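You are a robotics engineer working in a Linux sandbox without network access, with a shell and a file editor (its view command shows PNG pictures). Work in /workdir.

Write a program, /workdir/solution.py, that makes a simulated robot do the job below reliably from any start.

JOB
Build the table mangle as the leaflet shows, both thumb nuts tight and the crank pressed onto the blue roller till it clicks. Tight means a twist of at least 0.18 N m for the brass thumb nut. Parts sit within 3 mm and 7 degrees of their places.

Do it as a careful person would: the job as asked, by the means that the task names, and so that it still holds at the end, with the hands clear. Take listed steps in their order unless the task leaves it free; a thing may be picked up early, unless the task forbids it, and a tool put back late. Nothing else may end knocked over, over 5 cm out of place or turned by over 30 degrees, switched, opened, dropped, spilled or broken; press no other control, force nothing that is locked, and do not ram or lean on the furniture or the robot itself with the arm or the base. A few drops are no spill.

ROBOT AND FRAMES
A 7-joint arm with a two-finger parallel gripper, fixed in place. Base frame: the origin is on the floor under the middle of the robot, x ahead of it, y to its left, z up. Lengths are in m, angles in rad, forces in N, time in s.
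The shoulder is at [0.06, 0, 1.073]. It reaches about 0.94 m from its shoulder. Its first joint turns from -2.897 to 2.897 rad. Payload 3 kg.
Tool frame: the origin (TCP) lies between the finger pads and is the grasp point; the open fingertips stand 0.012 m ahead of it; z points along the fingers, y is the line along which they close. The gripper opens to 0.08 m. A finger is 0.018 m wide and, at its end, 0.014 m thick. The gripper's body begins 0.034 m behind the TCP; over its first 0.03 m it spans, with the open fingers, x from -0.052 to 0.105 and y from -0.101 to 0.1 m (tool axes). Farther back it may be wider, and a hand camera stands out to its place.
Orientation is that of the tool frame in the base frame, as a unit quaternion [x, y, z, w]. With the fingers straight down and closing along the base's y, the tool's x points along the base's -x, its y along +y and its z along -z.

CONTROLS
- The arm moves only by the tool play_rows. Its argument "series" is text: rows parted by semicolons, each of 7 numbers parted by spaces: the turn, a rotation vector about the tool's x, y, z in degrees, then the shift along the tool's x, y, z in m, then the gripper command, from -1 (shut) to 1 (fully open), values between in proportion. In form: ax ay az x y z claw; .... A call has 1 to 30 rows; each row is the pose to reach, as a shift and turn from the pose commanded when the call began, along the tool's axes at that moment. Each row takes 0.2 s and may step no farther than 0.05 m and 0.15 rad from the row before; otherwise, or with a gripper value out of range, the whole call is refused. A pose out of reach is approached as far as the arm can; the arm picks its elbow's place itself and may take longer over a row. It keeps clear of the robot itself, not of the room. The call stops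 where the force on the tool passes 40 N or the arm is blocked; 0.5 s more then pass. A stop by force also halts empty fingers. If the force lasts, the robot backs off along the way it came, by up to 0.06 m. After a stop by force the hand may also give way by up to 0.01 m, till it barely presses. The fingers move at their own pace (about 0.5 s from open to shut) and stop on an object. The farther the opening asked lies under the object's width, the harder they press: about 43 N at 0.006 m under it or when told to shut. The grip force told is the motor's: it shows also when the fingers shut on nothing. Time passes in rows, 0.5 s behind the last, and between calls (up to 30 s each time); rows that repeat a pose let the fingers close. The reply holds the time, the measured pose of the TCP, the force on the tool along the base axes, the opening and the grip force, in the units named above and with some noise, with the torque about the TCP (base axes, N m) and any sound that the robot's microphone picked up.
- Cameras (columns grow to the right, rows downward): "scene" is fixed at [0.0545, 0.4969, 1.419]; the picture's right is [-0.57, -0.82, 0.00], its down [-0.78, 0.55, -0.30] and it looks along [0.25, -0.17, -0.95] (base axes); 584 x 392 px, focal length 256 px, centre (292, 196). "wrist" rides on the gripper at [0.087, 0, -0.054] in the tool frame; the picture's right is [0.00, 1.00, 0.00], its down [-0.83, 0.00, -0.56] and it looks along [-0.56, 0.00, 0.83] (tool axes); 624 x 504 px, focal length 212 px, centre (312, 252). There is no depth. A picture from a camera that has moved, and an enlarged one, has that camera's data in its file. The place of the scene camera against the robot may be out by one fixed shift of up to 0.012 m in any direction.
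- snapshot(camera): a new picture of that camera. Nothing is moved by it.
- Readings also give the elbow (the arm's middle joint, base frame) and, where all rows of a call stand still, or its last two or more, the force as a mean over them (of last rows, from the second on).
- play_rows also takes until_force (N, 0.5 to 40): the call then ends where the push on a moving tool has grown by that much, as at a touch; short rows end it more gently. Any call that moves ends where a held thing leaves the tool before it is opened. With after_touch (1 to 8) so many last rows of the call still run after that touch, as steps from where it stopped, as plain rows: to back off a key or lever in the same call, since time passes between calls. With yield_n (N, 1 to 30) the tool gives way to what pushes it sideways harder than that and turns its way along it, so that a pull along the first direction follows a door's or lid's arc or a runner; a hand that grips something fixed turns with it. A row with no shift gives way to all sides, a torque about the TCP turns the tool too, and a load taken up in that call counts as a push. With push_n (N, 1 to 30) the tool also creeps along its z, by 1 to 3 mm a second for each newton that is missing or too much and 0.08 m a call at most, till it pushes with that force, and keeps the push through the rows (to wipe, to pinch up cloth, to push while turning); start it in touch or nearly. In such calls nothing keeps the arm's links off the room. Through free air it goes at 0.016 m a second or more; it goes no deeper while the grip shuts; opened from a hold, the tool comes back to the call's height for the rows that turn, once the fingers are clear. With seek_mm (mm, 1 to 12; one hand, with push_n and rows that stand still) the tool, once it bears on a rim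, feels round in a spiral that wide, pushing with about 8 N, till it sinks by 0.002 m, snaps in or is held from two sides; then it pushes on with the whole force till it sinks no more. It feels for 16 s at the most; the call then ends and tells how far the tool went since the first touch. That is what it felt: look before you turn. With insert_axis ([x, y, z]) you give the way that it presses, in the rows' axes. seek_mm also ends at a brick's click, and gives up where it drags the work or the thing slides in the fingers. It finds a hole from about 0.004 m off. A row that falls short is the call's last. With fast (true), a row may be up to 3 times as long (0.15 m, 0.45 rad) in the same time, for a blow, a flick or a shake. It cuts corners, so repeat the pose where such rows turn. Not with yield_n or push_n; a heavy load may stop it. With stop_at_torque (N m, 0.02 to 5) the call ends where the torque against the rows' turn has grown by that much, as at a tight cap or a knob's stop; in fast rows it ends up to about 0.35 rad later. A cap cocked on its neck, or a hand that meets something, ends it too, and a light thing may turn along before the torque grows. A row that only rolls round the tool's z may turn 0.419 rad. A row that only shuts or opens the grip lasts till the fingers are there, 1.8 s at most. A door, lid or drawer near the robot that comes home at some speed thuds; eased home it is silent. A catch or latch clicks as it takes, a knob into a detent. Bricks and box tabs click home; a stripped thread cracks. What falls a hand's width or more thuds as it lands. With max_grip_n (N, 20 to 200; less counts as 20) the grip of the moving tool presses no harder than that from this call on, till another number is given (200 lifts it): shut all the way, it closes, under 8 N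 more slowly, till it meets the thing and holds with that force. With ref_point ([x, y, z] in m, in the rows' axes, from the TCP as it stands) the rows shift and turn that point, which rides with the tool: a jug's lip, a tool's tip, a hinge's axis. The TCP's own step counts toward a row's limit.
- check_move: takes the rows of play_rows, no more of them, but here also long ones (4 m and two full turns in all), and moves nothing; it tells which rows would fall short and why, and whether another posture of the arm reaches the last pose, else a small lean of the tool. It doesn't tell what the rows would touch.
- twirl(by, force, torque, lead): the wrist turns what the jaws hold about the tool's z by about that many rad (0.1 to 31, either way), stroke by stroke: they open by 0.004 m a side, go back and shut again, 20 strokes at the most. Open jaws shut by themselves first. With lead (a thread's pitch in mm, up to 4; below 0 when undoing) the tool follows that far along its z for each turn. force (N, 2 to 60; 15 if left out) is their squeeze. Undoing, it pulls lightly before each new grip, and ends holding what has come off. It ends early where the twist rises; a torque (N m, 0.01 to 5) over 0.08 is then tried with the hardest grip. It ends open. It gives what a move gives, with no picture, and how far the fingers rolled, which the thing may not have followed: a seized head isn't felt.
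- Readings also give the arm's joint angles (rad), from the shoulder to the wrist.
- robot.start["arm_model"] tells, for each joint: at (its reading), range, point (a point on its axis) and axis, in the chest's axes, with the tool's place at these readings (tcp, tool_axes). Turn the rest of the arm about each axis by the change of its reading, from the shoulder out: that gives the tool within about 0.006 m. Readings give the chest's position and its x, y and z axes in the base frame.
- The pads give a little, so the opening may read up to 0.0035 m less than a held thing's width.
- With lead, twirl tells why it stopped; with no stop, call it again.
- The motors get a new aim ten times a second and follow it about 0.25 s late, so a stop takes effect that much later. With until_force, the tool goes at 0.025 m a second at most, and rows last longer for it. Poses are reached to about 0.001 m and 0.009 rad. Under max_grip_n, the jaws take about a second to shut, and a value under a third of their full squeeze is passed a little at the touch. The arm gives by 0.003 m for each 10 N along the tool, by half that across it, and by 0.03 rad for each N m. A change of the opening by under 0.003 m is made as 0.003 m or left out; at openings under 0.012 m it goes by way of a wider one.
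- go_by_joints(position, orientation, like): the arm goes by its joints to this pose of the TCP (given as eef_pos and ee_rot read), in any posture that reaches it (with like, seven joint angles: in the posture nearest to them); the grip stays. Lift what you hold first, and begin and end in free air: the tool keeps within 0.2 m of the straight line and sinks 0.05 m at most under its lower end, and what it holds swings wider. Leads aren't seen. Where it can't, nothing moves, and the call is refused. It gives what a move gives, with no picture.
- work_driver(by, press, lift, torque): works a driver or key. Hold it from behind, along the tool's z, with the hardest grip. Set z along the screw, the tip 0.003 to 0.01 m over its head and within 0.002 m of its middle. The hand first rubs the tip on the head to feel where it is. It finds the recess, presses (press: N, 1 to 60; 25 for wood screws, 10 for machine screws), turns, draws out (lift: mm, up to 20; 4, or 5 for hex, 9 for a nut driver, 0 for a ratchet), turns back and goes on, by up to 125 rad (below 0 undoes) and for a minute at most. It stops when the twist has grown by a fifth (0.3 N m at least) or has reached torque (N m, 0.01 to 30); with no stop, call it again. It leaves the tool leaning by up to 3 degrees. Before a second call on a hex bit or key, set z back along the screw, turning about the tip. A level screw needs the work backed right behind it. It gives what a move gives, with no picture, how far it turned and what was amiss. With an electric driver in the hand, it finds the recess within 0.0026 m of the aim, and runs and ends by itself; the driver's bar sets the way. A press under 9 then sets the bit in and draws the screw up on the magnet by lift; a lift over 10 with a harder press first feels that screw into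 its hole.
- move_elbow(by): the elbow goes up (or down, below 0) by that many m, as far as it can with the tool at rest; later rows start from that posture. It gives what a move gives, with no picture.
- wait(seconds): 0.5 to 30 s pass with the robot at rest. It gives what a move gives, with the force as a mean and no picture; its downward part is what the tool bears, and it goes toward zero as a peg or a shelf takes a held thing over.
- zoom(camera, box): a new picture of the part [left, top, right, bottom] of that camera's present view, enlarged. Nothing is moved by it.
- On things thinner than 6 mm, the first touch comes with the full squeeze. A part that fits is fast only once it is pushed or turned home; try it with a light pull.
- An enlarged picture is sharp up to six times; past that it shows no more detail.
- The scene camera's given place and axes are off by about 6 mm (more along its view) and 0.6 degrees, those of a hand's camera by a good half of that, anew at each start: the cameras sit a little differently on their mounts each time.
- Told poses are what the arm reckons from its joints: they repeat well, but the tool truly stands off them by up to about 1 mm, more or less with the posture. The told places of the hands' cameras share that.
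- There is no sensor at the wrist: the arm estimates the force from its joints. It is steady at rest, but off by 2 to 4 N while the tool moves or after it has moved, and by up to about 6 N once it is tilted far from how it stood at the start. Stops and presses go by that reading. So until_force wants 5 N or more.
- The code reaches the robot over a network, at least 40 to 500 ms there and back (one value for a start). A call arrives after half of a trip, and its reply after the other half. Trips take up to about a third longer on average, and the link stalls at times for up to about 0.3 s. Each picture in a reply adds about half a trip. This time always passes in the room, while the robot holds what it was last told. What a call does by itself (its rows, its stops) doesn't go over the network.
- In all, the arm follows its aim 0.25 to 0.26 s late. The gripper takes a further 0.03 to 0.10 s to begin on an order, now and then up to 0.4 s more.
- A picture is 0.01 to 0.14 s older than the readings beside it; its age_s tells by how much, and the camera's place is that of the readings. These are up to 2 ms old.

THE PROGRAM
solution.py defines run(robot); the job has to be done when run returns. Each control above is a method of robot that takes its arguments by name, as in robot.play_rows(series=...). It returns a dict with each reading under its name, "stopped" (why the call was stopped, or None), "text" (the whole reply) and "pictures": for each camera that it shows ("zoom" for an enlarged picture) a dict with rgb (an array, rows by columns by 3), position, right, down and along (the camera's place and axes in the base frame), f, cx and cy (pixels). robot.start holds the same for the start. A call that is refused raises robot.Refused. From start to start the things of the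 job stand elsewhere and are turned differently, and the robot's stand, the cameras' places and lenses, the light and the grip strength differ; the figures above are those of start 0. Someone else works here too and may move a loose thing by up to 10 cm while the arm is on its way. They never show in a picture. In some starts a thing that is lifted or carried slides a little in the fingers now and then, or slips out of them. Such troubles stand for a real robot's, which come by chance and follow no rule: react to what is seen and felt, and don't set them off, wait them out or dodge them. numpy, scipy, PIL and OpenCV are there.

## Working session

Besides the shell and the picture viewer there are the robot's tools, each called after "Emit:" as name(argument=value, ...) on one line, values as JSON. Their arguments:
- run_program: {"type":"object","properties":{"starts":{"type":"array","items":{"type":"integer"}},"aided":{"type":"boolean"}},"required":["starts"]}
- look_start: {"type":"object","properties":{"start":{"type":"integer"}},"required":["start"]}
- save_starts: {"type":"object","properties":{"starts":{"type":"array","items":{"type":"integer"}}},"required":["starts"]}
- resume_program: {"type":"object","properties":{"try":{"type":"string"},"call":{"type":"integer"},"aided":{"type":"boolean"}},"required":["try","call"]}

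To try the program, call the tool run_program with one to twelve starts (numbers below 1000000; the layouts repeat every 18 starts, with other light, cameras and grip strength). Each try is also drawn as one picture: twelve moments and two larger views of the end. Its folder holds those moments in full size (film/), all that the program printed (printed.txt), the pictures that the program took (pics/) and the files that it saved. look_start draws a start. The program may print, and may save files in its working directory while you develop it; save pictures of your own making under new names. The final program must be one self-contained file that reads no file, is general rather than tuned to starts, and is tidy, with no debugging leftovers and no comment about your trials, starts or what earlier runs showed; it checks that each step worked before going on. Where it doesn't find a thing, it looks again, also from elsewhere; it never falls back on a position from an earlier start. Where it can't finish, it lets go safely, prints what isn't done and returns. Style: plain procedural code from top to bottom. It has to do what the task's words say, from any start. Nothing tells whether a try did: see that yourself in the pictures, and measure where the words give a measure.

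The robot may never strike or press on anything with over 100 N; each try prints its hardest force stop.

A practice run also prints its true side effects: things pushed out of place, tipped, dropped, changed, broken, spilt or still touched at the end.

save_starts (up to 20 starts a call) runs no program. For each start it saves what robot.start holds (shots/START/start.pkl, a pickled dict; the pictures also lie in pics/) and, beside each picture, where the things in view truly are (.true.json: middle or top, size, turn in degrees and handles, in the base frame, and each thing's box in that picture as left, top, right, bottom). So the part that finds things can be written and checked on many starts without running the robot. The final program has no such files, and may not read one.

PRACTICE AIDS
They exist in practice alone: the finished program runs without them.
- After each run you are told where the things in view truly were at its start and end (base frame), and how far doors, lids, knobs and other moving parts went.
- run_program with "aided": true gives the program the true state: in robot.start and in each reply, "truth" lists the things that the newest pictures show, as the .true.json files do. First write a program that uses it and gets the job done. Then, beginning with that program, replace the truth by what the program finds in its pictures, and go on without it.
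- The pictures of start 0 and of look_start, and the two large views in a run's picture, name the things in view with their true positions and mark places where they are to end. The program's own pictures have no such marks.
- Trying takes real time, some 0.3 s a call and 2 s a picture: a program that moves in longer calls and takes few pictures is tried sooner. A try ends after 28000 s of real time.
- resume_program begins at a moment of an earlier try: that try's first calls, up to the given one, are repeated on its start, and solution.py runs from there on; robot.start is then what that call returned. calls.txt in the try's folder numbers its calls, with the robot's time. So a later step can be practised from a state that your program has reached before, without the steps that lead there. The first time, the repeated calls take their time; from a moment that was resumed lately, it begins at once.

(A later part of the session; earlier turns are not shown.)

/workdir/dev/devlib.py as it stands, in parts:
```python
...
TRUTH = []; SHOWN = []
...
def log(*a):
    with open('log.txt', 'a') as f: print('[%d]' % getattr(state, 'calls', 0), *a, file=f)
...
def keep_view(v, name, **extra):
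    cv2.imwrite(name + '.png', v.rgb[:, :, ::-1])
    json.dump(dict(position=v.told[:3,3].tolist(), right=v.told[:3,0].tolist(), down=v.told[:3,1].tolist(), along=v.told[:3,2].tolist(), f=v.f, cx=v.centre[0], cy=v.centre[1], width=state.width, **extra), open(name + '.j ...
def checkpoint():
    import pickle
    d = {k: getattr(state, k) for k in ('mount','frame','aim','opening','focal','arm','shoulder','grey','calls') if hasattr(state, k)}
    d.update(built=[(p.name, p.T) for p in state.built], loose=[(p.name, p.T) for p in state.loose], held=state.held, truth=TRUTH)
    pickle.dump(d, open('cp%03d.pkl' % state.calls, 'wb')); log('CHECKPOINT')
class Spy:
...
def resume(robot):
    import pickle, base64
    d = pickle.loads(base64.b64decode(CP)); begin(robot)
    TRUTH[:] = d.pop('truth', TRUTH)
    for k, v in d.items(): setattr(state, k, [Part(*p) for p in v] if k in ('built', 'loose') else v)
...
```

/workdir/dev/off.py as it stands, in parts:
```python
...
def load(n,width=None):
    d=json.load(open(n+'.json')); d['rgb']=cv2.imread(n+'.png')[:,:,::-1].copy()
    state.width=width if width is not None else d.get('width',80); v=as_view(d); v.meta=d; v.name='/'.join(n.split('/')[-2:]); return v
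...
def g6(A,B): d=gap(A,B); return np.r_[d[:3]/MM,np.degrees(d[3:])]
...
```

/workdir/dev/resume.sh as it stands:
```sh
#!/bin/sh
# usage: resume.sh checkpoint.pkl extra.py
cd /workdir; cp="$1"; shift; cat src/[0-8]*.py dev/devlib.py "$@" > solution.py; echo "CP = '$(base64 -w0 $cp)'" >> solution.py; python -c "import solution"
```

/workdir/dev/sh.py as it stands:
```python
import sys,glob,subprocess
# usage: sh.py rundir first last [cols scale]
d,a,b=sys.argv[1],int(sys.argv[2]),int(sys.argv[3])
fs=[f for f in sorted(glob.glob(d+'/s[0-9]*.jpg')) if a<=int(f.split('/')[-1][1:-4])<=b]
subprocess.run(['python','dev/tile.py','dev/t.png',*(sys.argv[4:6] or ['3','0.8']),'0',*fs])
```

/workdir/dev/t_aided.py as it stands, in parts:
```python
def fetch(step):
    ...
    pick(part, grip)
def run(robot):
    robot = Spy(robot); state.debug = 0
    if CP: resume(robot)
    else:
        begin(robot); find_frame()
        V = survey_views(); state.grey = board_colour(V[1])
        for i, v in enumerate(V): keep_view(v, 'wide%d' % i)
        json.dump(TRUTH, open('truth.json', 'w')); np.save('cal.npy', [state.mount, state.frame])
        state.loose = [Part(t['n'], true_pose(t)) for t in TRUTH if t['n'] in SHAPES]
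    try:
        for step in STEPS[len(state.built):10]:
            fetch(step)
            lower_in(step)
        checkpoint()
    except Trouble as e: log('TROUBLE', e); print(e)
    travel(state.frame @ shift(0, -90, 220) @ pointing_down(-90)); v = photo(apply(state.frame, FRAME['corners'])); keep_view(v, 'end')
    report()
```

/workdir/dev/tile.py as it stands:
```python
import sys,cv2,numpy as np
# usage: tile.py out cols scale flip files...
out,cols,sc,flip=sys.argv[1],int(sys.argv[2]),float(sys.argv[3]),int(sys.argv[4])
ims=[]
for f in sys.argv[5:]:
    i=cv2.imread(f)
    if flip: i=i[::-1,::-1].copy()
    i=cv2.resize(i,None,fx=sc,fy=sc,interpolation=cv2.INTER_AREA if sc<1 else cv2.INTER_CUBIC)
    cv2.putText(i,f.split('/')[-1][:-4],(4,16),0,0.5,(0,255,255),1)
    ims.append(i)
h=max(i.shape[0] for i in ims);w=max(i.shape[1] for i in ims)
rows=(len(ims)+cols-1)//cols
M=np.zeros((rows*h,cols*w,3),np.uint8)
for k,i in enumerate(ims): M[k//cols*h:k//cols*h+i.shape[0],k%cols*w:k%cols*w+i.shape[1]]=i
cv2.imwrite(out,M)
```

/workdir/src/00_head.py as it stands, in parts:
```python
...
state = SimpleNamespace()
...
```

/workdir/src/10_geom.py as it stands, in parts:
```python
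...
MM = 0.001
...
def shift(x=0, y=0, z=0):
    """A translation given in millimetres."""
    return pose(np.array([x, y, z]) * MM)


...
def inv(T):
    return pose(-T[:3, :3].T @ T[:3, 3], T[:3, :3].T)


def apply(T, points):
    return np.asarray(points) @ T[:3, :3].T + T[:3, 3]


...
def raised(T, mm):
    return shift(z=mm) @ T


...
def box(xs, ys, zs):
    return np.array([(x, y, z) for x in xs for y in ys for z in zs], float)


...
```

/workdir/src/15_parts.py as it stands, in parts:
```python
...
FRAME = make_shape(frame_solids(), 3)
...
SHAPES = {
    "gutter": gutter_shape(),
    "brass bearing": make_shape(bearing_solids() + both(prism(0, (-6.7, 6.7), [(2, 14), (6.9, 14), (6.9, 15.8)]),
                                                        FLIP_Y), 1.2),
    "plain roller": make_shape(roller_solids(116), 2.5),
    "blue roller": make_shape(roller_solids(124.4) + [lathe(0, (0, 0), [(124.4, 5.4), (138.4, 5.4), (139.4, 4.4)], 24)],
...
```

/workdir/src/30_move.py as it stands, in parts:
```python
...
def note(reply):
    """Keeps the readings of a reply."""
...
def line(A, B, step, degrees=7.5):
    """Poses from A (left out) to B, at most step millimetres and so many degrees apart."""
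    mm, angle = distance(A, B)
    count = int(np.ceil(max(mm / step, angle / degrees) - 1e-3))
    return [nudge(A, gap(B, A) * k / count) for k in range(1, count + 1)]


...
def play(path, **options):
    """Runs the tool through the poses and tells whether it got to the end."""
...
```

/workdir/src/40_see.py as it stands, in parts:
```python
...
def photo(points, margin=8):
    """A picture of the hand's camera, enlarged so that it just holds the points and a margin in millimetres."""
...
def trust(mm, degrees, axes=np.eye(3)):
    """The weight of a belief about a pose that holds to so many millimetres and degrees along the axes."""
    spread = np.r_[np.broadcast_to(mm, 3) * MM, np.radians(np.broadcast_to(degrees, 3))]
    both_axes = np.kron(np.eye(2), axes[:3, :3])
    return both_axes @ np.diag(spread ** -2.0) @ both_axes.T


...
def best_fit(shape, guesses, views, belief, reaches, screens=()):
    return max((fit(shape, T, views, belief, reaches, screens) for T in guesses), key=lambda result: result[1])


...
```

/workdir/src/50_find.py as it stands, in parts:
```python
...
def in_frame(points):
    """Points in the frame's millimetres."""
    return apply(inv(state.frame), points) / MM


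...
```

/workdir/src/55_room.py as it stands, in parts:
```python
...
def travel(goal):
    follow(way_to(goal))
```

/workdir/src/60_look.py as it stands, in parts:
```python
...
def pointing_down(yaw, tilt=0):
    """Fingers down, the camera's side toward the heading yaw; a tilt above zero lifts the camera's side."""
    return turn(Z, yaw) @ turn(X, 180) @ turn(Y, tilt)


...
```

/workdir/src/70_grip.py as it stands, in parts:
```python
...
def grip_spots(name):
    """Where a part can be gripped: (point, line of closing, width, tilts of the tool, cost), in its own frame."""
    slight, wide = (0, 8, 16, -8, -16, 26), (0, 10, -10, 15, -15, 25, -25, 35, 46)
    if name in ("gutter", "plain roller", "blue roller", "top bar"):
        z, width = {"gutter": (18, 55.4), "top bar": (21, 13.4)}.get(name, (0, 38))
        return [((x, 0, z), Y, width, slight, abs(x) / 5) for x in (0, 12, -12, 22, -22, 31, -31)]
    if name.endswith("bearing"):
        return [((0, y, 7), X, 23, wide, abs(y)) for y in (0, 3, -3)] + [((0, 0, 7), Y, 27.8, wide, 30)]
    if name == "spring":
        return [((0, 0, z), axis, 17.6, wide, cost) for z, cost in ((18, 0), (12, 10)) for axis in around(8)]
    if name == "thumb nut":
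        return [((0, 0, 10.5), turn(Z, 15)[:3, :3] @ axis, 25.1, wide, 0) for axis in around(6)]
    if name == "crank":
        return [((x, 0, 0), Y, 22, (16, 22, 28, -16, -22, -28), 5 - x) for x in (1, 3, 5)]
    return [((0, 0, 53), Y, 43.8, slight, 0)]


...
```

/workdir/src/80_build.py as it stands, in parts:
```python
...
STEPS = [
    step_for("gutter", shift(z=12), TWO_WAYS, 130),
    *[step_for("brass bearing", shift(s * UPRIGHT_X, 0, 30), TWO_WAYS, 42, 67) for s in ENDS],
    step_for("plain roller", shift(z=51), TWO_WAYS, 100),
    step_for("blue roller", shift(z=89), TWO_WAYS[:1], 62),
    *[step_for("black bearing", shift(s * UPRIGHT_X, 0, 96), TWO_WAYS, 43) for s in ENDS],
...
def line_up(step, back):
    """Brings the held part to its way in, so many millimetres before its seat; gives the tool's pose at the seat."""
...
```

View /workdir/dev/t.png

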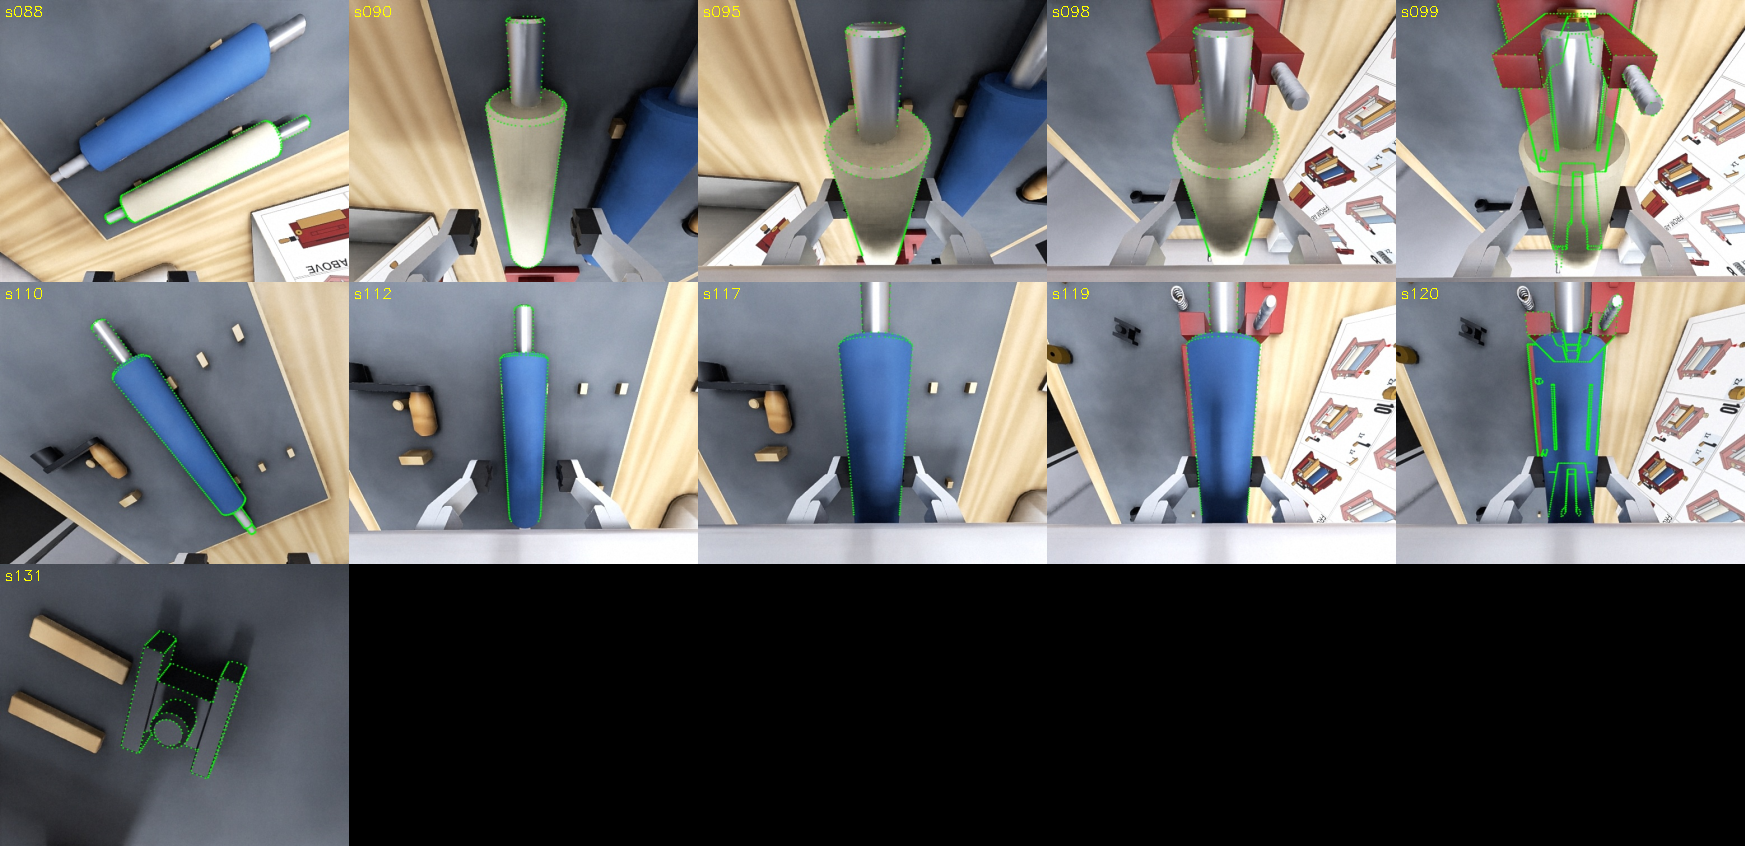

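```bash
cd /workdir; python - <<'E'
p='src/70_grip.py'; s=open(p).read()
s=s.replace('''        return [((0, y, 7), X, 23, wide, abs(y)) for y in (0, 3, -3)] + [((0, 0, 7), Y, 27.8, wide, 30)]
''','''        peg = [((0, 0, 27.5), X, 9, (0, 10, -10, 15, -15), 0)] if name == "black bearing" else []
        return peg + [((0, y, 7), X, 23, wide, abs(y)) for y in (0, 3, -3)] + [((0, 0, 7), Y, 27.8, wide, 30)]
''')
open(p,'w').write(s)
E
dev/resume.sh runs/014_start7/cp127.pkl dev/t_aided.py; sed -n 126,128p runs/014_start7/calls.txt; ls runs/014_start7/*.pkl
```

```text
126 221.7 s play_rows
127 223.6 s play_rows
128 227.4 s play_rows
runs/014_start7/cp040.pkl
runs/014_start7/cp062.pkl
runs/014_start7/cp084.pkl
runs/014_start7/cp106.pkl
runs/014_start7/cp127.pkl
```

Emit:
resume_program(try="014_start7", call=127, aided=true)

```text
start 7: the program ran to its end; ended at 308 s after 63 calls; force stops 0; side effects: wr high0 is still touched; picture: runs/015_start7/film.png
truly, at the start (base frame, m): table mangle frame middle [0.663, -0.001, 0.808], turned -91.0 degrees; mangle gutter middle [0.49, 0.002, 0.737], turned -91.0 degrees; plain roller middle [0.68, -0.316, 0.748], turned -179.0 degrees; drive roller middle [0.605, -0.326, 0.748], turned 177.0 degrees; brass bearing middle [0.489, 0.314, 0.736], turned -149.0 degrees; black bearing middle [0.573, 0.304, 0.741], turned -174.0 degrees; coil spring middle [0.613, 0.17, 0.741], turned -91.0 degrees; brass bearing middle [0.416, -0.032, 0.736], turned 89.0 degrees; black bearing middle [0.527, 0.134, 0.741], turned 66.0 degrees; coil spring middle [0.446, 0.379, 0.741], turned -155.0 degrees; mangle top bar middle [0.731, 0.244, 0.742], turned -91.0 degrees; feed shelf middle [0.496, 0.232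, 0.757], turned 179.0 degrees; brass thumb nut middle [0.614, 0.367, 0.737], turned 87.0 degrees; brass thumb nut middle [0.415, 0.105, 0.737], turned -57.0 degrees; black roller crank middle [0.477, -0.264, 0.739], turned -3.0 degrees; grey work board middle [0.559, -0.029, 0.732], turned -91.0 degrees
truly, at the end (base frame, m): table mangle frame middle [0.663, -0.001, 0.808], turned -91.0 degrees; mangle gutter middle [0.673, -0.002, 0.749], turned -91.0 degrees; plain roller middle [0.672, -0.001, 0.78], turned -1.0 degrees; drive roller middle [0.672, -0.008, 0.817], turned 179.0 degrees; brass bearing middle [0.674, 0.099, 0.766], turned -91.0 degrees; black bearing middle [0.581, 0.001, 0.933], turned 89.0 degrees; coil spring middle [0.613, 0.17, 0.741], turned -91.0 degrees; brass bearing middle [0.671, -0.101, 0.766], turned 88.0 degrees; black bearing middle [0.527, 0.134, 0.741], turned 66.0 degrees; coil spring middle [0.446, 0.379, 0.741], turned -155.0 degrees; mangle top bar middle [0.731, 0.244, 0.742], turned -91.0 degrees; feed shelf middle [0.496, 0.232, 0.757], turned 179.0 degrees; brass thumb nut middle [0.614, 0.367, 0.737], turned 87.0 degrees; brass thumb nut middle [0.415, 0.105, 0.737], turned -57.0 degrees; black roller crank middle [0.477, -0.264, 0.739], turned -3.0 degrees; grey work board middle [0.56, -0.029, 0.732], turned -91.0 degrees
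the black bearing did not go in
```

```bash
cd /workdir; cat runs/015_start7/log.txt; python dev/sh.py runs/015_start7 127 200 5 0.56; grep -E "^(144|145|146|147|148|149|150|151|152) " runs/015_start7/replies.txt | cut -c1-190
```

```text
[127] CHECKPOINT
[127] ===== black bearing
[131] seen 0.97 1.00 [   0.16   -0.06    0.54   -0.07    0.01 -179.5 ]
[131] grip (0, 0, 27.5) tilt 10 23
[134] hover fit 0.96 [ 0.56 -1.01 -0.26 -0.24 -0.01 -0.22]
[136] feel 29.9 left 0.0 F [ 0.3 -1.4 -0.1] None
[137] gripped w 7.8 of 9.0 F [ 0.3 -1.4  0.1] [-0.24 -0.94  0.23 -0.16 -0.25  0.13]
[139] in hand 0.93/0.93 w 7.8 [ 0.08  0.29  0.03 -0.77  0.76 -0.16]
[139] seat room 1.4
[141] in hand 0.90/0.90 w 7.8 [ 0.12  0.03 -0.03 -0.03  0.16 -0.11]
[142] frame here 0.89 [ 0.24  0.18  0.18 -0.01 -0.   -0.01]
[147] feel 43.7 left 11.7 F [-0.6 -1.4  1.1] stopped in row 10: the force on the tool changed by as much 
[147] short by 10.2 [ 0.26  0.8  10.22 -0.28 -0.06  0.04]
[152] feel 14.0 left 12.6 F [-1.   0.2  2.9] stopped in row 4: the force on the tool changed by as much a
[152] short by 11.1 [-0.26  1.59 11.12  0.42 -0.05  0.04]
[157] feel 15.8 left 12.5 F [-0.4 -0.1  0.8] stopped in row 4: the force on the tool changed by as much a
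[157] short by 11.0 [-0.53 -0.21 11.02  0.3   0.17  0.06]
[162] feel 15.3 left 12.8 F [-2.2  1.7  0.5] stopped in row 3: the force on the tool changed by as much a
[162] short by 11.3 [ 0.46  0.4  11.32  0.42 -0.16 -0.08]
[167] feel 15.0 left 12.5 F [-0.3 -1.5  0.6] stopped in row 4: the force on the tool changed by as much a
[167] short by 11.0 [-0.73  0.08 11.02  0.08 -0.15 -0.2 ]
[172] feel 15.0 left 13.1 F [-1.2  1.9  1.5] stopped in row 3: the force on the tool changed by as much a
[172] short by 11.6 [ 0.64  1.91 11.62  0.3   0.28  0.19]
[177] feel 15.6 left 12.6 F [ 0.  -4.  -0.2] stopped in row 4: the force on the tool changed by as much a
[177] short by 11.1 [-0.82 -0.72 11.12  0.19  0.08 -0.18]
[182] feel 14.8 left 13.2 F [-1.4 -2.4 -0.4] stopped in row 4: the force on the tool changed by as much a
[182] short by 11.7 [-1.16  1.88 11.72  0.31 -0.16 -0.08]
[187] feel 16.1 left 12.4 F [-0.3 -1.1  0. ] stopped in row 4: the force on the tool changed by as much a
[187] short by 10.9 [ 0.4  -1.6  10.92  0.19 -0.18  0.15]
[188] TROUBLE the black bearing did not go in
[190] gutter [ 1.1  0.6 19.6] 0 0
[190] plain roller [ 0.2 -0.4 50.6] 90 90
[190] blue roller [ 7.2 -0.3 87.6] 90 -90
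[190] brass bearing [-99.9  -0.1  36.6] 0 0
[190] black bearing [ -0.3 -91.4 203.7] 8 180
[190] spring [-169.8  -62.3   11.7] 0 0
[190] brass bearing [100.2   0.3  36.6] 0 179
[190] black bearing [-132.4 -147.7   11.7] 0 157
[190] spring [-376.  -232.8   11.7] 0 -64
[190] top bar [-245.8   54.5   12.6] 0 0
[190] feed shelf [-229.8 -180.3   27.7] 0 -90
[190] thumb nut [-366.8  -64.6    7.7] 0 178
[190] thumb nut [-101.5 -259.2    7.7] 0 34
[190] crank [ 266.4 -191.     9.6] 89 88
144 play_rows {} t: 253.9 | eef_pos: [0.6729, 0.0988, 0.897] | ee_rot: [0.012, 0.995, -0.007, 0.096] | ft_force: [-1.6, -0.2, -0.7] | ft_torque: [0.16, -0.11, -0.02] | grip_width: 0.0078 | f
145 play_rows {} t: 254.9 | eef_pos: [0.6729, 0.0989, 0.8969] | ee_rot: [0.012, 0.995, -0.007, 0.096] | ft_force: [-1.6, -0.2, -0.8] | ft_torque: [0.16, -0.11, -0.02] | grip_width: 0.0078 | 
146 play_rows {} t: 256.0 | eef_pos: [0.6736, 0.099, 0.8955] | ee_rot: [0.011, 0.996, -0.008, 0.091] | ft_force: [-2.4, -1.2, -0.2] | ft_torque: [0.28, -0.16, -0.16] | grip_width: 0.0078 | f
147 play_rows {'until_force': 12} t: 258.7 | eef_pos: [0.6739, 0.0987, 0.8635] | ee_rot: [0.011, 0.996, -0.008, 0.091] | ft_force: [-0.6, -1.4, 1.1] | ft_torque: [0.26, 0.04, 0.12] | grip_wi
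148 play_rows {} t: 259.8 | eef_pos: [0.6739, 0.0984, 0.8661] | ee_rot: [0.012, 0.996, -0.008, 0.092] | ft_force: [-0.7, -0.3, 0.1] | ft_torque: [0.07, 0.04, 0.05] | grip_width: 0.0078 | fin
149 play_rows {} t: 260.8 | eef_pos: [0.6735, 0.0997, 0.8659] | ee_rot: [0.012, 0.995, -0.007, 0.096] | ft_force: [-0.8, -0.4, 0.1] | ft_torque: [0.11, -0.01, 0.09] | grip_width: 0.0078 | fi
150 play_rows {} t: 261.9 | eef_pos: [0.675, 0.099, 0.8658] | ee_rot: [0.012, 0.996, -0.008, 0.091] | ft_force: [-2.0, -0.2, 0.3] | ft_torque: [0.07, -0.11, -0.1] | grip_width: 0.0078 | fing
151 play_rows {} t: 263.0 | eef_pos: [0.6735, 0.0986, 0.8658] | ee_rot: [0.011, 0.995, -0.007, 0.096] | ft_force: [-2.0, -0.9, -0.9] | ft_torque: [0.12, -0.24, -0.04] | grip_width: 0.0078 | 
152 play_rows {'until_force': 12} t: 264.6 | eef_pos: [0.6747, 0.0992, 0.8644] | ee_rot: [0.011, 0.995, -0.008, 0.097] | ft_force: [-1.0, 0.2, 2.9] | ft_torque: [0.11, 0.03, 0.06] | grip_wid
```

View /workdir/dev/t.png

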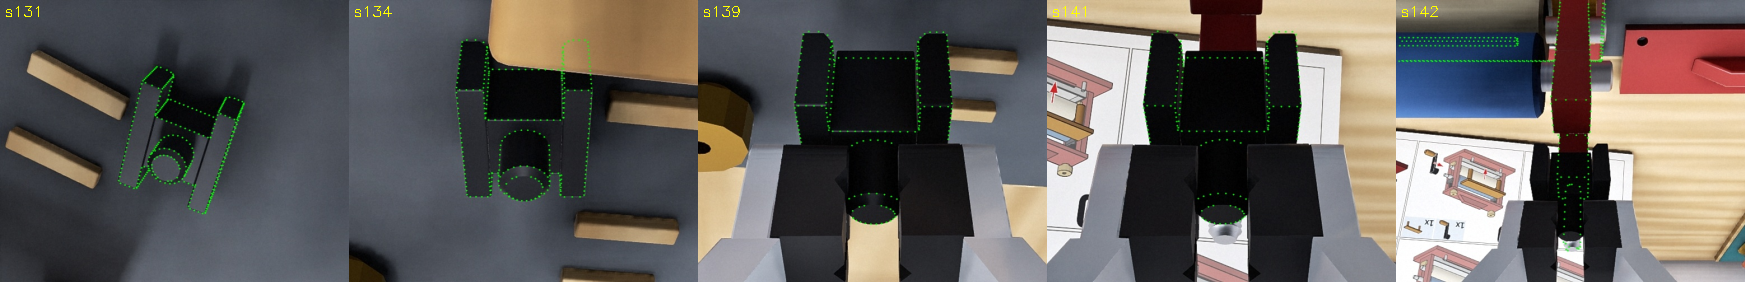

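```bash
cd /workdir; ls runs/015_start7/pics runs/015_start7/film; python dev/tile.py dev/t.png 2 1.3 0 runs/015_start7/s142.jpg runs/015_start7/end.png
```

```text
runs/015_start7/film:
00_68s.png
01_84s.png
02_97s.png
03_108s.png
04_130s.png
05_145s.png
06_174s.png
07_200s.png
08_224s.png
09_251s.png
10_279s.png
11_308s.png

runs/015_start7/pics:
158_zoom.json
158_zoom.png
160_zoom.json
160_zoom.png
164_zoom.json
164_zoom.png
169_zoom.json
169_zoom.png
172_zoom.json
172_zoom.png
173_zoom.json
173_zoom.png
224_zoom.json
224_zoom.png
```

View /workdir/dev/t.png

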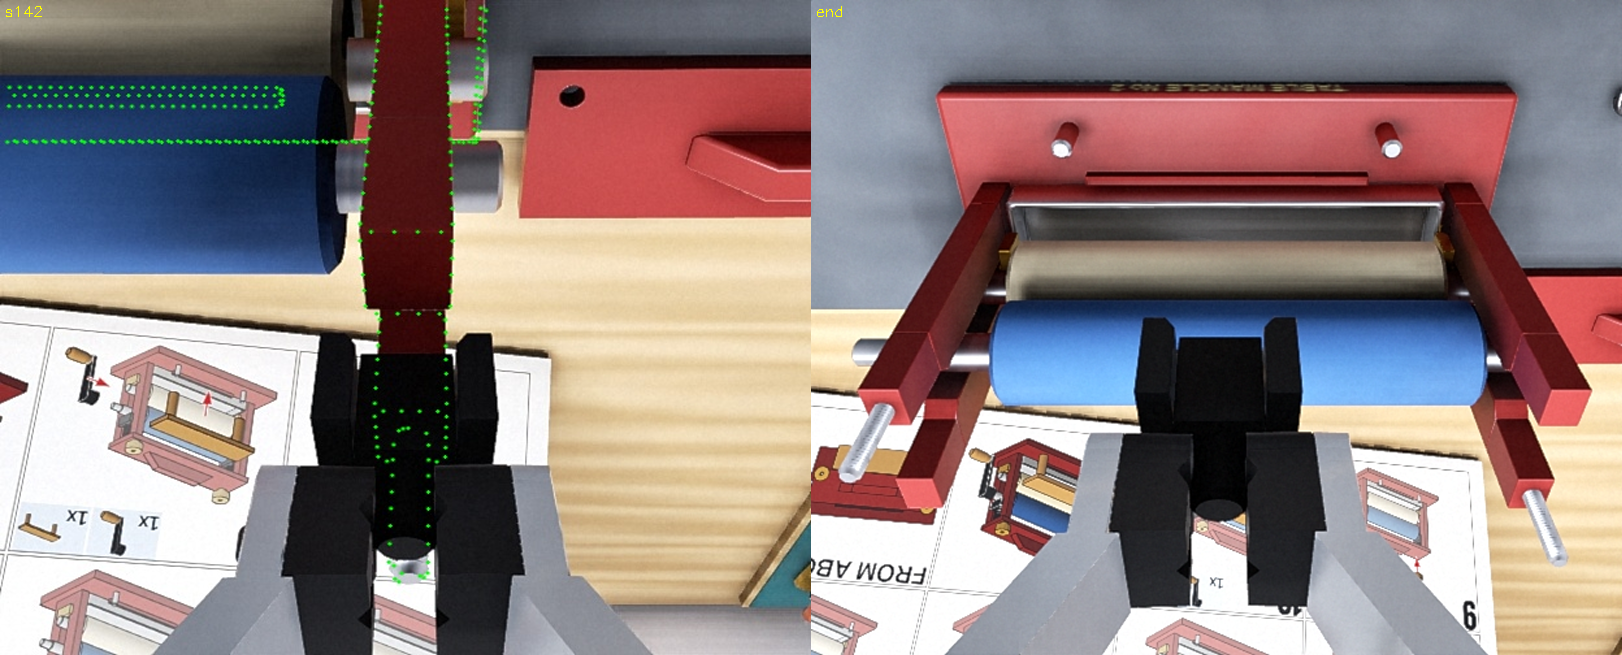

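```bash
cd /workdir; export OMP_NUM_THREADS=1; python - <<'E'
exec(open('/workdir/dev/off.py').read())
d=pickle.load(open('runs/015_start7/cp127.pkl','rb')); state.mount,state.frame=d['mount'],d['frame']
for n,T in d['built']: print(n,g6(inv(state.frame)@T,np.eye(4)))
for f in ('173','224'):
    v=load('runs/015_start7/pics/%s_zoom'%f,7.8)
    for n,z in(('blue roller',89),('plain roller',51)):
        T,sh,_=best_fit(SHAPES[n],[state.frame@shift(x,0,z) for x in range(-8,9,2)],[v],trust((3,.5,1),(.1,.5,.5),state.frame),(2,1.5,1,.7,.5),[(FRAME,state.frame)]+([(SHAPES['blue roller'],state.frame@shift(-3,0,89))] if z==51 else []))
        print(f,n,'%.2f'%sh,g6(inv(state.frame)@T,np.eye(4)))
E
grep -E "^(123|124|125|126|127) " runs/014_start7/replies.txt | cut -c1-230; grep -o -i -E "\| [^|]*(sound|hear|thud|click|knock)[^|]*" runs/01[345]_start7/replies.txt | sort | uniq -c | head; python dev/tile.py dev/t.png 2 1 0 runs/015_start7/film/0[89]*.png; python -c "
import cv2; print(cv2.imread('/workdir/dev/t.png').shape)"
```

```text
gutter [  -0.35    0.41   13.05    0.19    0.34 -179.79]
brass bearing [ -99.82    0.3    30.71   -0.44    0.17 -179.95]
brass bearing [  99.65   -0.3    30.67   -0.31    0.   -179.86]
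plain roller [ 0.4   0.25 51.26  0.1  -0.04  0.03]
blue roller [ 0.12  0.29 88.6   0.1   0.12 -0.09]
173 blue roller 0.94 [-0.05  0.   89.09  0.   -0.07 -0.05]
173 plain roller 0.86 [ 0.81 -0.02 51.3   0.   -0.03  0.1 ]
224 blue roller 0.82 [-4.09  0.73 88.2  -0.    0.2   0.36]
224 plain roller 0.79 [ 0.07  0.16 50.3   0.    0.05  0.02]
123 play_rows {} t: 215.7 | eef_pos: [0.673, 0.0003, 0.8799] | ee_rot: [0.703, 0.698, 0.099, -0.094] | ft_force: [-0.5, -1.2, -1.9] | ft_torque: [0.06, 0.03, -0.15] | grip_width: 0.0374 | finger_force: 37.0 | joint angles: [-0.298
124 play_rows {} t: 216.8 | eef_pos: [0.6723, -0.0002, 0.8801] | ee_rot: [0.706, 0.695, 0.099, -0.096] | ft_force: [-0.7, -0.2, -2.7] | ft_torque: [0.0, -0.04, -0.21] | grip_width: 0.0374 | finger_force: 37.1 | joint angles: [-0.3
125 play_rows {'until_force': 12} t: 220.6 | eef_pos: [0.6727, -0.0004, 0.8174] | ee_rot: [0.706, 0.695, 0.099, -0.096] | ft_force: [-0.8, -1.8, -0.1] | ft_torque: [0.3, 0.05, -0.2] | grip_width: 0.0374 | finger_force: 36.9 | join
126 play_rows {} t: 221.7 | eef_pos: [0.6724, -0.0002, 0.8165] | ee_rot: [0.706, 0.695, 0.099, -0.096] | ft_force: [-0.3, -2.3, 0.5] | mean force: [-0.58, -2.21, 0.54] | ft_torque: [0.19, 0.13, -0.14] | grip_width: 0.0435 | finger
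127 play_rows {} t: 223.6 | eef_pos: [0.6721, 0.0, 0.8788] | ee_rot: [0.706, 0.695, 0.099, -0.096] | ft_force: [0.0, -0.6, -2.3] | ft_torque: [0.17, 0.09, -0.21] | grip_width: 0.0435 | finger_force: 0.1 | joint angles: [-0.314, 0.
(400, 1280, 3)
```

```bash
cd /workdir; cat > dev/t_x.py <<'E'
exec(open('/workdir/dev/t_aided.py').read()) if 0 else None
def run(robot):
    robot = Spy(robot); state.debug = 0; resume(robot)
    step = STEPS[5]; fetch(step); seated = line_up(step, step.depth); checkpoint(); log(inv(state.frame) @ seated, state.held.T)
    for h in (22, 16, 13, 11.5, 10, 8.5, 7, 5, 3, 1, 0):
        play(line(state.aim, raised(seated, h), 4) + [raised(seated, h)] * 2)
        v = photo(apply(state.frame, box((-120, -70), (-20, 20), (80, 125)) * MM), 0); keep_view(v, 'd%02d' % h)
        log(h, g6(inv(state.frame) @ state.tool, inv(state.frame) @ seated), 'F', state.force, state.reply['ft_torque'], [(t['n'], in_frame(t['centre']).round(1).tolist(), t['tilt']) for t in TRUTH if t['call'] == state.calls and t['n'] in ('blue roller', 'black bearing') and t['centre'][2] > .78])
        if state.force[2] > 18: break
E
sed -i 1d dev/t_x.py; python - <<'E'
s=open('/workdir/dev/t_aided.py').read(); a=s.index('def run(')
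open('/workdir/dev/devlib.py','a').write(s[:a]); open('/workdir/dev/t_aided.py','w').write(s[a:])
E
dev/resume.sh runs/014_start7/cp127.pkl dev/t_x.py
```

```text
(no output)
```

Emit:
resume_program(try="014_start7", call=127, aided=true)

```text
start 7: the program ran to its end; ended at 274 s after 41 calls; force stops 0; side effects: wr high0 is still touched; picture: runs/016_start7/film.png
truly, at the start (base frame, m): table mangle frame middle [0.663, -0.001, 0.808], turned -91.0 degrees; mangle gutter middle [0.49, 0.002, 0.737], turned -91.0 degrees; plain roller middle [0.68, -0.316, 0.748], turned -179.0 degrees; drive roller middle [0.605, -0.326, 0.748], turned 177.0 degrees; brass bearing middle [0.489, 0.314, 0.736], turned -149.0 degrees; black bearing middle [0.573, 0.304, 0.741], turned -174.0 degrees; coil spring middle [0.613, 0.17, 0.741], turned -91.0 degrees; brass bearing middle [0.416, -0.032, 0.736], turned 89.0 degrees; black bearing middle [0.527, 0.134, 0.741], turned 66.0 degrees; coil spring middle [0.446, 0.379, 0.741], turned -155.0 degrees; mangle top bar middle [0.731, 0.244, 0.742], turned -91.0 degrees; feed shelf middle [0.496, 0.232, 0.757], turned 179.0 degrees; brass thumb nut middle [0.614, 0.367, 0.737], turned 87.0 degrees; brass thumb nut middle [0.415, 0.105, 0.737], turned -57.0 degrees; black roller crank middle [0.477, -0.264, 0.739], turned -3.0 degrees; grey work board middle [0.559, -0.029, 0.732], turned -91.0 degrees
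truly, at the end (base frame, m): table mangle frame middle [0.663, -0.001, 0.808], turned -91.0 degrees; mangle gutter middle [0.673, -0.002, 0.749], turned -91.0 degrees; plain roller middle [0.672, -0.001, 0.78], turned -180.0 degrees; drive roller middle [0.672, -0.01, 0.818], turned 179.0 degrees; brass bearing middle [0.674, 0.099, 0.766], turned -91.0 degrees; black bearing middle [0.674, 0.099, 0.837], turned 89.0 degrees; coil spring middle [0.613, 0.17, 0.741], turned -91.0 degrees; brass bearing middle [0.67, -0.101, 0.766], turned 88.0 degrees; coil spring middle [0.446, 0.379, 0.741], turned -155.0 degrees; mangle top bar middle [0.731, 0.244, 0.742], turned -91.0 degrees; feed shelf middle [0.496, 0.232, 0.757], turned 179.0 degrees; brass thumb nut middle [0.614, 0.367, 0.737], turned 87.0 degrees; brass thumb nut middle [0.415, 0.105, 0.737], turned -57.0 degrees; black roller crank middle [0.477, -0.264, 0.739], turned -3.0 degrees; grey work board middle [0.56, -0.029, 0.732], turned -91.0 degrees; mangle leaflet middle [0.913, -0.07, 0.853], turned -100.0 degrees
```

```bash
cd /workdir; d=$(ls -d runs/0*|tail -1); tail -n +9 $d/log.txt | cut -c1-250
```

```text
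[139] seat room 1.7
[141] in hand 0.90/0.92 w 7.8 [ 0.19  0.04 -0.01 -0.08  0.41 -0.16]
[142] frame here 0.87 [ 0.21  0.02  0.21  0.   -0.    0.  ]
[146] CHECKPOINT
[146] [[-0.   -1.    0.02 -0.1 ]
 [-0.98  0.    0.19 -0.  ]
 [-0.19 -0.02 -0.98  0.12]
 [ 0.    0.    0.    1.  ]] [[-0.   -0.98 -0.19  0.  ]
 [-1.    0.   -0.02  0.  ]
 [ 0.02  0.19 -0.98  0.03]
 [ 0.    0.    0.    1.  ]]
[148] 22 [ 0.24 -0.12 22.11  0.18 -0.01  0.04] F [-1.2 -0.5  1.4] [0.06, -0.03, 0.05] [('blue roller', [11.2, -0.2, 88.6], 90), ('black bearing', [-99.9, -0.1, 129.6], 1)]
[150] 16 [ 0.35 -0.42 16.31  0.18 -0.01  0.04] F [-1.2 -0.7  1. ] [0.06, -0.03, 0.09] [('blue roller', [11.2, -0.2, 88.6], 90), ('black bearing', [-99.9, -0.1, 123.6], 1)]
[152] 13 [ 0.15 -0.53 12.61  0.18 -0.01  0.04] F [-0.4 -0.9  0.5] [0.05, 0.06, 0.01] [('blue roller', [11.2, -0.2, 88.6], 90), ('black bearing', [-99.9, -0.1, 120.6], 1)]
[154] 11.5 [ 0.34 -0.32 11.61  0.18 -0.01  0.04] F [-0.2 -1.3  0.1] [0.09, -0.01, 0.03] [('blue roller', [11.2, -0.2, 88.6], 90), ('black bearing', [-99.9, -0.1, 119.6], 1)]
[156] 10 [ 0.24 -0.32 10.11  0.18 -0.01  0.04] F [ 0.2 -0.7  1.2] [0.06, 0.06, 0.02] [('blue roller', [11.2, -0.2, 88.6], 90), ('black bearing', [-99.9, -0.1, 117.6], 1)]
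[158] 8.5 [ 0.45 -0.62  8.81  0.18 -0.01  0.04] F [-0.2 -0.8  1.3] [0.05, 0.01, 0.06] [('blue roller', [11.2, -0.2, 88.6], 90), ('black bearing', [-99.9, -0.1, 116.6], 1)]
[160] 7 [ 0.45 -0.52  6.61  0.18 -0.01  0.04] F [-0.6 -0.6  1.1] [0.08, 0.03, 0.11] [('blue roller', [11.2, -0.2, 88.6], 90), ('black bearing', [-99.9, -0.1, 114.6], 1)]
[162] 5 [ 0.45 -0.42  4.61  0.18 -0.01  0.04] F [-0.1 -1.3  1. ] [0.1, 0.07, 0.11] [('blue roller', [10.2, -0.2, 88.6], 90), ('black bearing', [-99.9, -0.1, 112.6], 1)]
[164] 3 [ 0.45 -0.52  2.81  0.18 -0.01  0.04] F [-0.4 -2.5  0.3] [0.18, 0.0, 0.06] [('blue roller', [9.2, -0.3, 88.6], 90), ('black bearing', [-99.9, -0.1, 110.6], 1)]
[166] 1 [ 0.15 -0.73  0.91  0.18 -0.01  0.04] F [-0.6 -2.1  1.3] [0.16, -0.06, 0.09] [('blue roller', [9.2, -0.3, 88.6], 90), ('black bearing', [-99.9, -0.1, 108.6], 1)]
[168] 0 [ 0.04 -0.33 -0.09  0.18 -0.01  0.04] F [-0.8 -2.   2.1] [0.17, -0.09, 0.07] [('blue roller', [9.2, -0.3, 88.6], 90), ('black bearing', [-99.9, -0.1, 107.6], 1)]
```

```bash
cd /workdir; cat > dev/t_x.py <<'E'
def run(robot):
    robot = Spy(robot); state.debug = 0; resume(robot)
    travel(state.frame @ shift(0, -70, 190) @ pointing_down(-90))
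    for k in range(16):
        v = photo(apply(state.frame, box((-120, 140), (-20, 20), (70, 110)) * MM), 0)
        T, sh, _ = best_fit(SHAPES['blue roller'], [state.frame @ shift(x, 0, 89) for x in range(-8, 9, 2)], [v], trust((3, .5, 1), (.1, .5, .5), state.frame), (2, 1.5, 1, .7, .5), [(FRAME, state.frame)])
        log(state.reply['t'], '%.2f' % sh, g6(inv(state.frame) @ T, np.eye(4)), [(in_frame(t['centre']).round(1).tolist(), t['tilt'], t['yaw']) for t in TRUTH if t['call'] == state.calls and 'roller' in t['n']])
        note(robot.wait(seconds=8))
E
dev/resume.sh runs/014_start7/cp127.pkl dev/t_x.py
```

```text
(no output)
```

Emit:
resume_program(try="014_start7", call=127, aided=true)

```text
start 7: the program ran to its end; ended at 372 s after 33 calls; force stops 0; side effects: none; picture: runs/017_start7/film.png
truly, at the start (base frame, m): table mangle frame middle [0.663, -0.001, 0.808], turned -91.0 degrees; mangle gutter middle [0.49, 0.002, 0.737], turned -91.0 degrees; plain roller middle [0.68, -0.316, 0.748], turned -179.0 degrees; drive roller middle [0.605, -0.326, 0.748], turned 177.0 degrees; brass bearing middle [0.489, 0.314, 0.736], turned -149.0 degrees; black bearing middle [0.573, 0.304, 0.741], turned -174.0 degrees; coil spring middle [0.613, 0.17, 0.741], turned -91.0 degrees; brass bearing middle [0.416, -0.032, 0.736], turned 89.0 degrees; black bearing middle [0.527, 0.134, 0.741], turned 66.0 degrees; coil spring middle [0.446, 0.379, 0.741], turned -155.0 degrees; mangle top bar middle [0.731, 0.244, 0.742], turned -91.0 degrees; feed shelf middle [0.496, 0.232, 0.757], turned 179.0 degrees; brass thumb nut middle [0.614, 0.367, 0.737], turned 87.0 degrees; brass thumb nut middle [0.415, 0.105, 0.737], turned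 -57.0 degrees; black roller crank middle [0.477, -0.264, 0.739], turned -3.0 degrees; grey work board middle [0.559, -0.029, 0.732], turned -91.0 degrees
truly, at the end (base frame, m): table mangle frame middle [0.663, -0.001, 0.808], turned -91.0 degrees; mangle gutter middle [0.673, -0.002, 0.749], turned -91.0 degrees; plain roller middle [0.672, -0.001, 0.78], turned 179.0 degrees; drive roller middle [0.672, -0.012, 0.818], turned 179.0 degrees; brass bearing middle [0.674, 0.099, 0.766], turned -91.0 degrees; black bearing middle [0.573, 0.304, 0.741], turned -174.0 degrees; coil spring middle [0.613, 0.17, 0.741], turned -91.0 degrees; brass bearing middle [0.67, -0.101, 0.766], turned 88.0 degrees; black bearing middle [0.527, 0.134, 0.741], turned 66.0 degrees; coil spring middle [0.446, 0.379, 0.741], turned -155.0 degrees; mangle top bar middle [0.731, 0.244, 0.742], turned -91.0 degrees; feed shelf middle [0.496, 0.232, 0.757], turned 179.0 degrees; brass thumb nut middle [0.614, 0.367, 0.737], turned 87.0 degrees; black roller crank middle [0.477, -0.264, 0.739], turned -3.0 degrees; grey work board middle [0.56, -0.029, 0.732], turned -91.0 degrees; mangle leaflet middle [0.913, -0.07, 0.853], turned -100.0 degrees
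```

```bash
cd /workdir; d=$(ls -d runs/0*|tail -1); cat $d/log.txt | cut -c1-250
```

```text
[129] 227.9 0.86 [-0.36  0.75 88.62 -0.    0.14  0.26] [([0.2, -0.4, 50.6], 90, 179.0), ([11.2, -0.2, 88.6], 90, 179.0)]
[131] 236.9 0.87 [-0.25  0.68 88.7  -0.    0.18  0.29] [([0.2, -0.4, 50.6], 90, 179.0), ([11.2, -0.2, 88.6], 90, 179.0)]
[133] 245.9 0.87 [-0.31  0.75 88.62 -0.    0.14  0.25] [([0.2, -0.4, 50.6], 90, 179.0), ([11.2, -0.2, 88.6], 90, 179.0)]
[135] 255.0 0.87 [-0.31  0.74 88.61 -0.    0.14  0.26] [([0.2, -0.4, 50.6], 90, 179.0), ([11.2, -0.2, 88.6], 90, 179.0)]
[137] 264.0 0.86 [-0.31  0.74 88.63 -0.    0.13  0.25] [([0.2, -0.4, 50.6], 90, 179.0), ([11.2, -0.2, 88.6], 90, 179.0)]
[139] 272.9 0.87 [-0.24  0.68 88.72 -0.    0.17  0.29] [([0.2, -0.4, 50.6], 90, 179.0), ([11.2, -0.2, 88.6], 90, 179.0)]
[141] 281.9 0.87 [-0.24  0.69 88.69 -0.    0.17  0.29] [([0.2, -0.4, 50.6], 90, 179.0), ([11.2, -0.2, 88.6], 90, 179.0)]
[143] 290.9 0.87 [-0.24  0.68 88.72 -0.    0.18  0.3 ] [([0.2, -0.4, 50.6], 90, 179.0), ([11.2, -0.2, 88.6], 90, 179.0)]
[145] 299.9 0.88 [-0.26  0.67 88.71 -0.    0.17  0.29] [([0.2, -0.4, 50.6], 90, 179.0), ([11.2, -0.2, 88.6], 90, 179.0)]
[147] 308.9 0.87 [-0.3   0.75 88.62 -0.    0.14  0.25] [([0.2, -0.4, 50.6], 90, 179.0), ([11.2, -0.2, 88.6], 90, 179.0)]
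[149] 317.9 0.87 [-0.44  0.55 88.82  0.    0.12  0.25] [([0.2, -0.4, 50.6], 90, 179.0), ([11.2, -0.2, 88.6], 90, 179.0)]
[151] 326.9 0.87 [-0.24  0.69 88.72 -0.    0.17  0.31] [([0.2, -0.4, 50.6], 90, 179.0), ([11.2, -0.2, 88.6], 90, 179.0)]
[153] 335.9 0.87 [-0.31  0.74 88.62 -0.    0.14  0.25] [([0.2, -0.4, 50.6], 90, 179.0), ([11.2, -0.2, 88.6], 90, 179.0)]
[155] 344.9 0.87 [-0.31  0.74 88.63 -0.    0.13  0.25] [([0.2, -0.4, 50.6], 90, 179.0), ([11.2, -0.2, 88.6], 90, 179.0)]
[157] 353.9 0.88 [-0.25  0.68 88.7  -0.    0.17  0.28] [([0.2, -0.4, 50.6], 90, 179.0), ([11.2, -0.2, 88.6], 90, 179.0)]
[159] 362.9 0.87 [-0.3   0.74 88.64 -0.    0.14  0.25] [([0.2, -0.4, 50.6], 90, 179.0), ([11.2, -0.2, 88.6], 90, 179.0)]
```

```bash
cd /workdir; python dev/tile.py dev/t.png 3 1 0 runs/016_start7/d22.png runs/016_start7/d10.png runs/016_start7/d07.png runs/016_start7/d05.png runs/016_start7/d03.png runs/016_start7/d00.png
```

```text
(no output)
```

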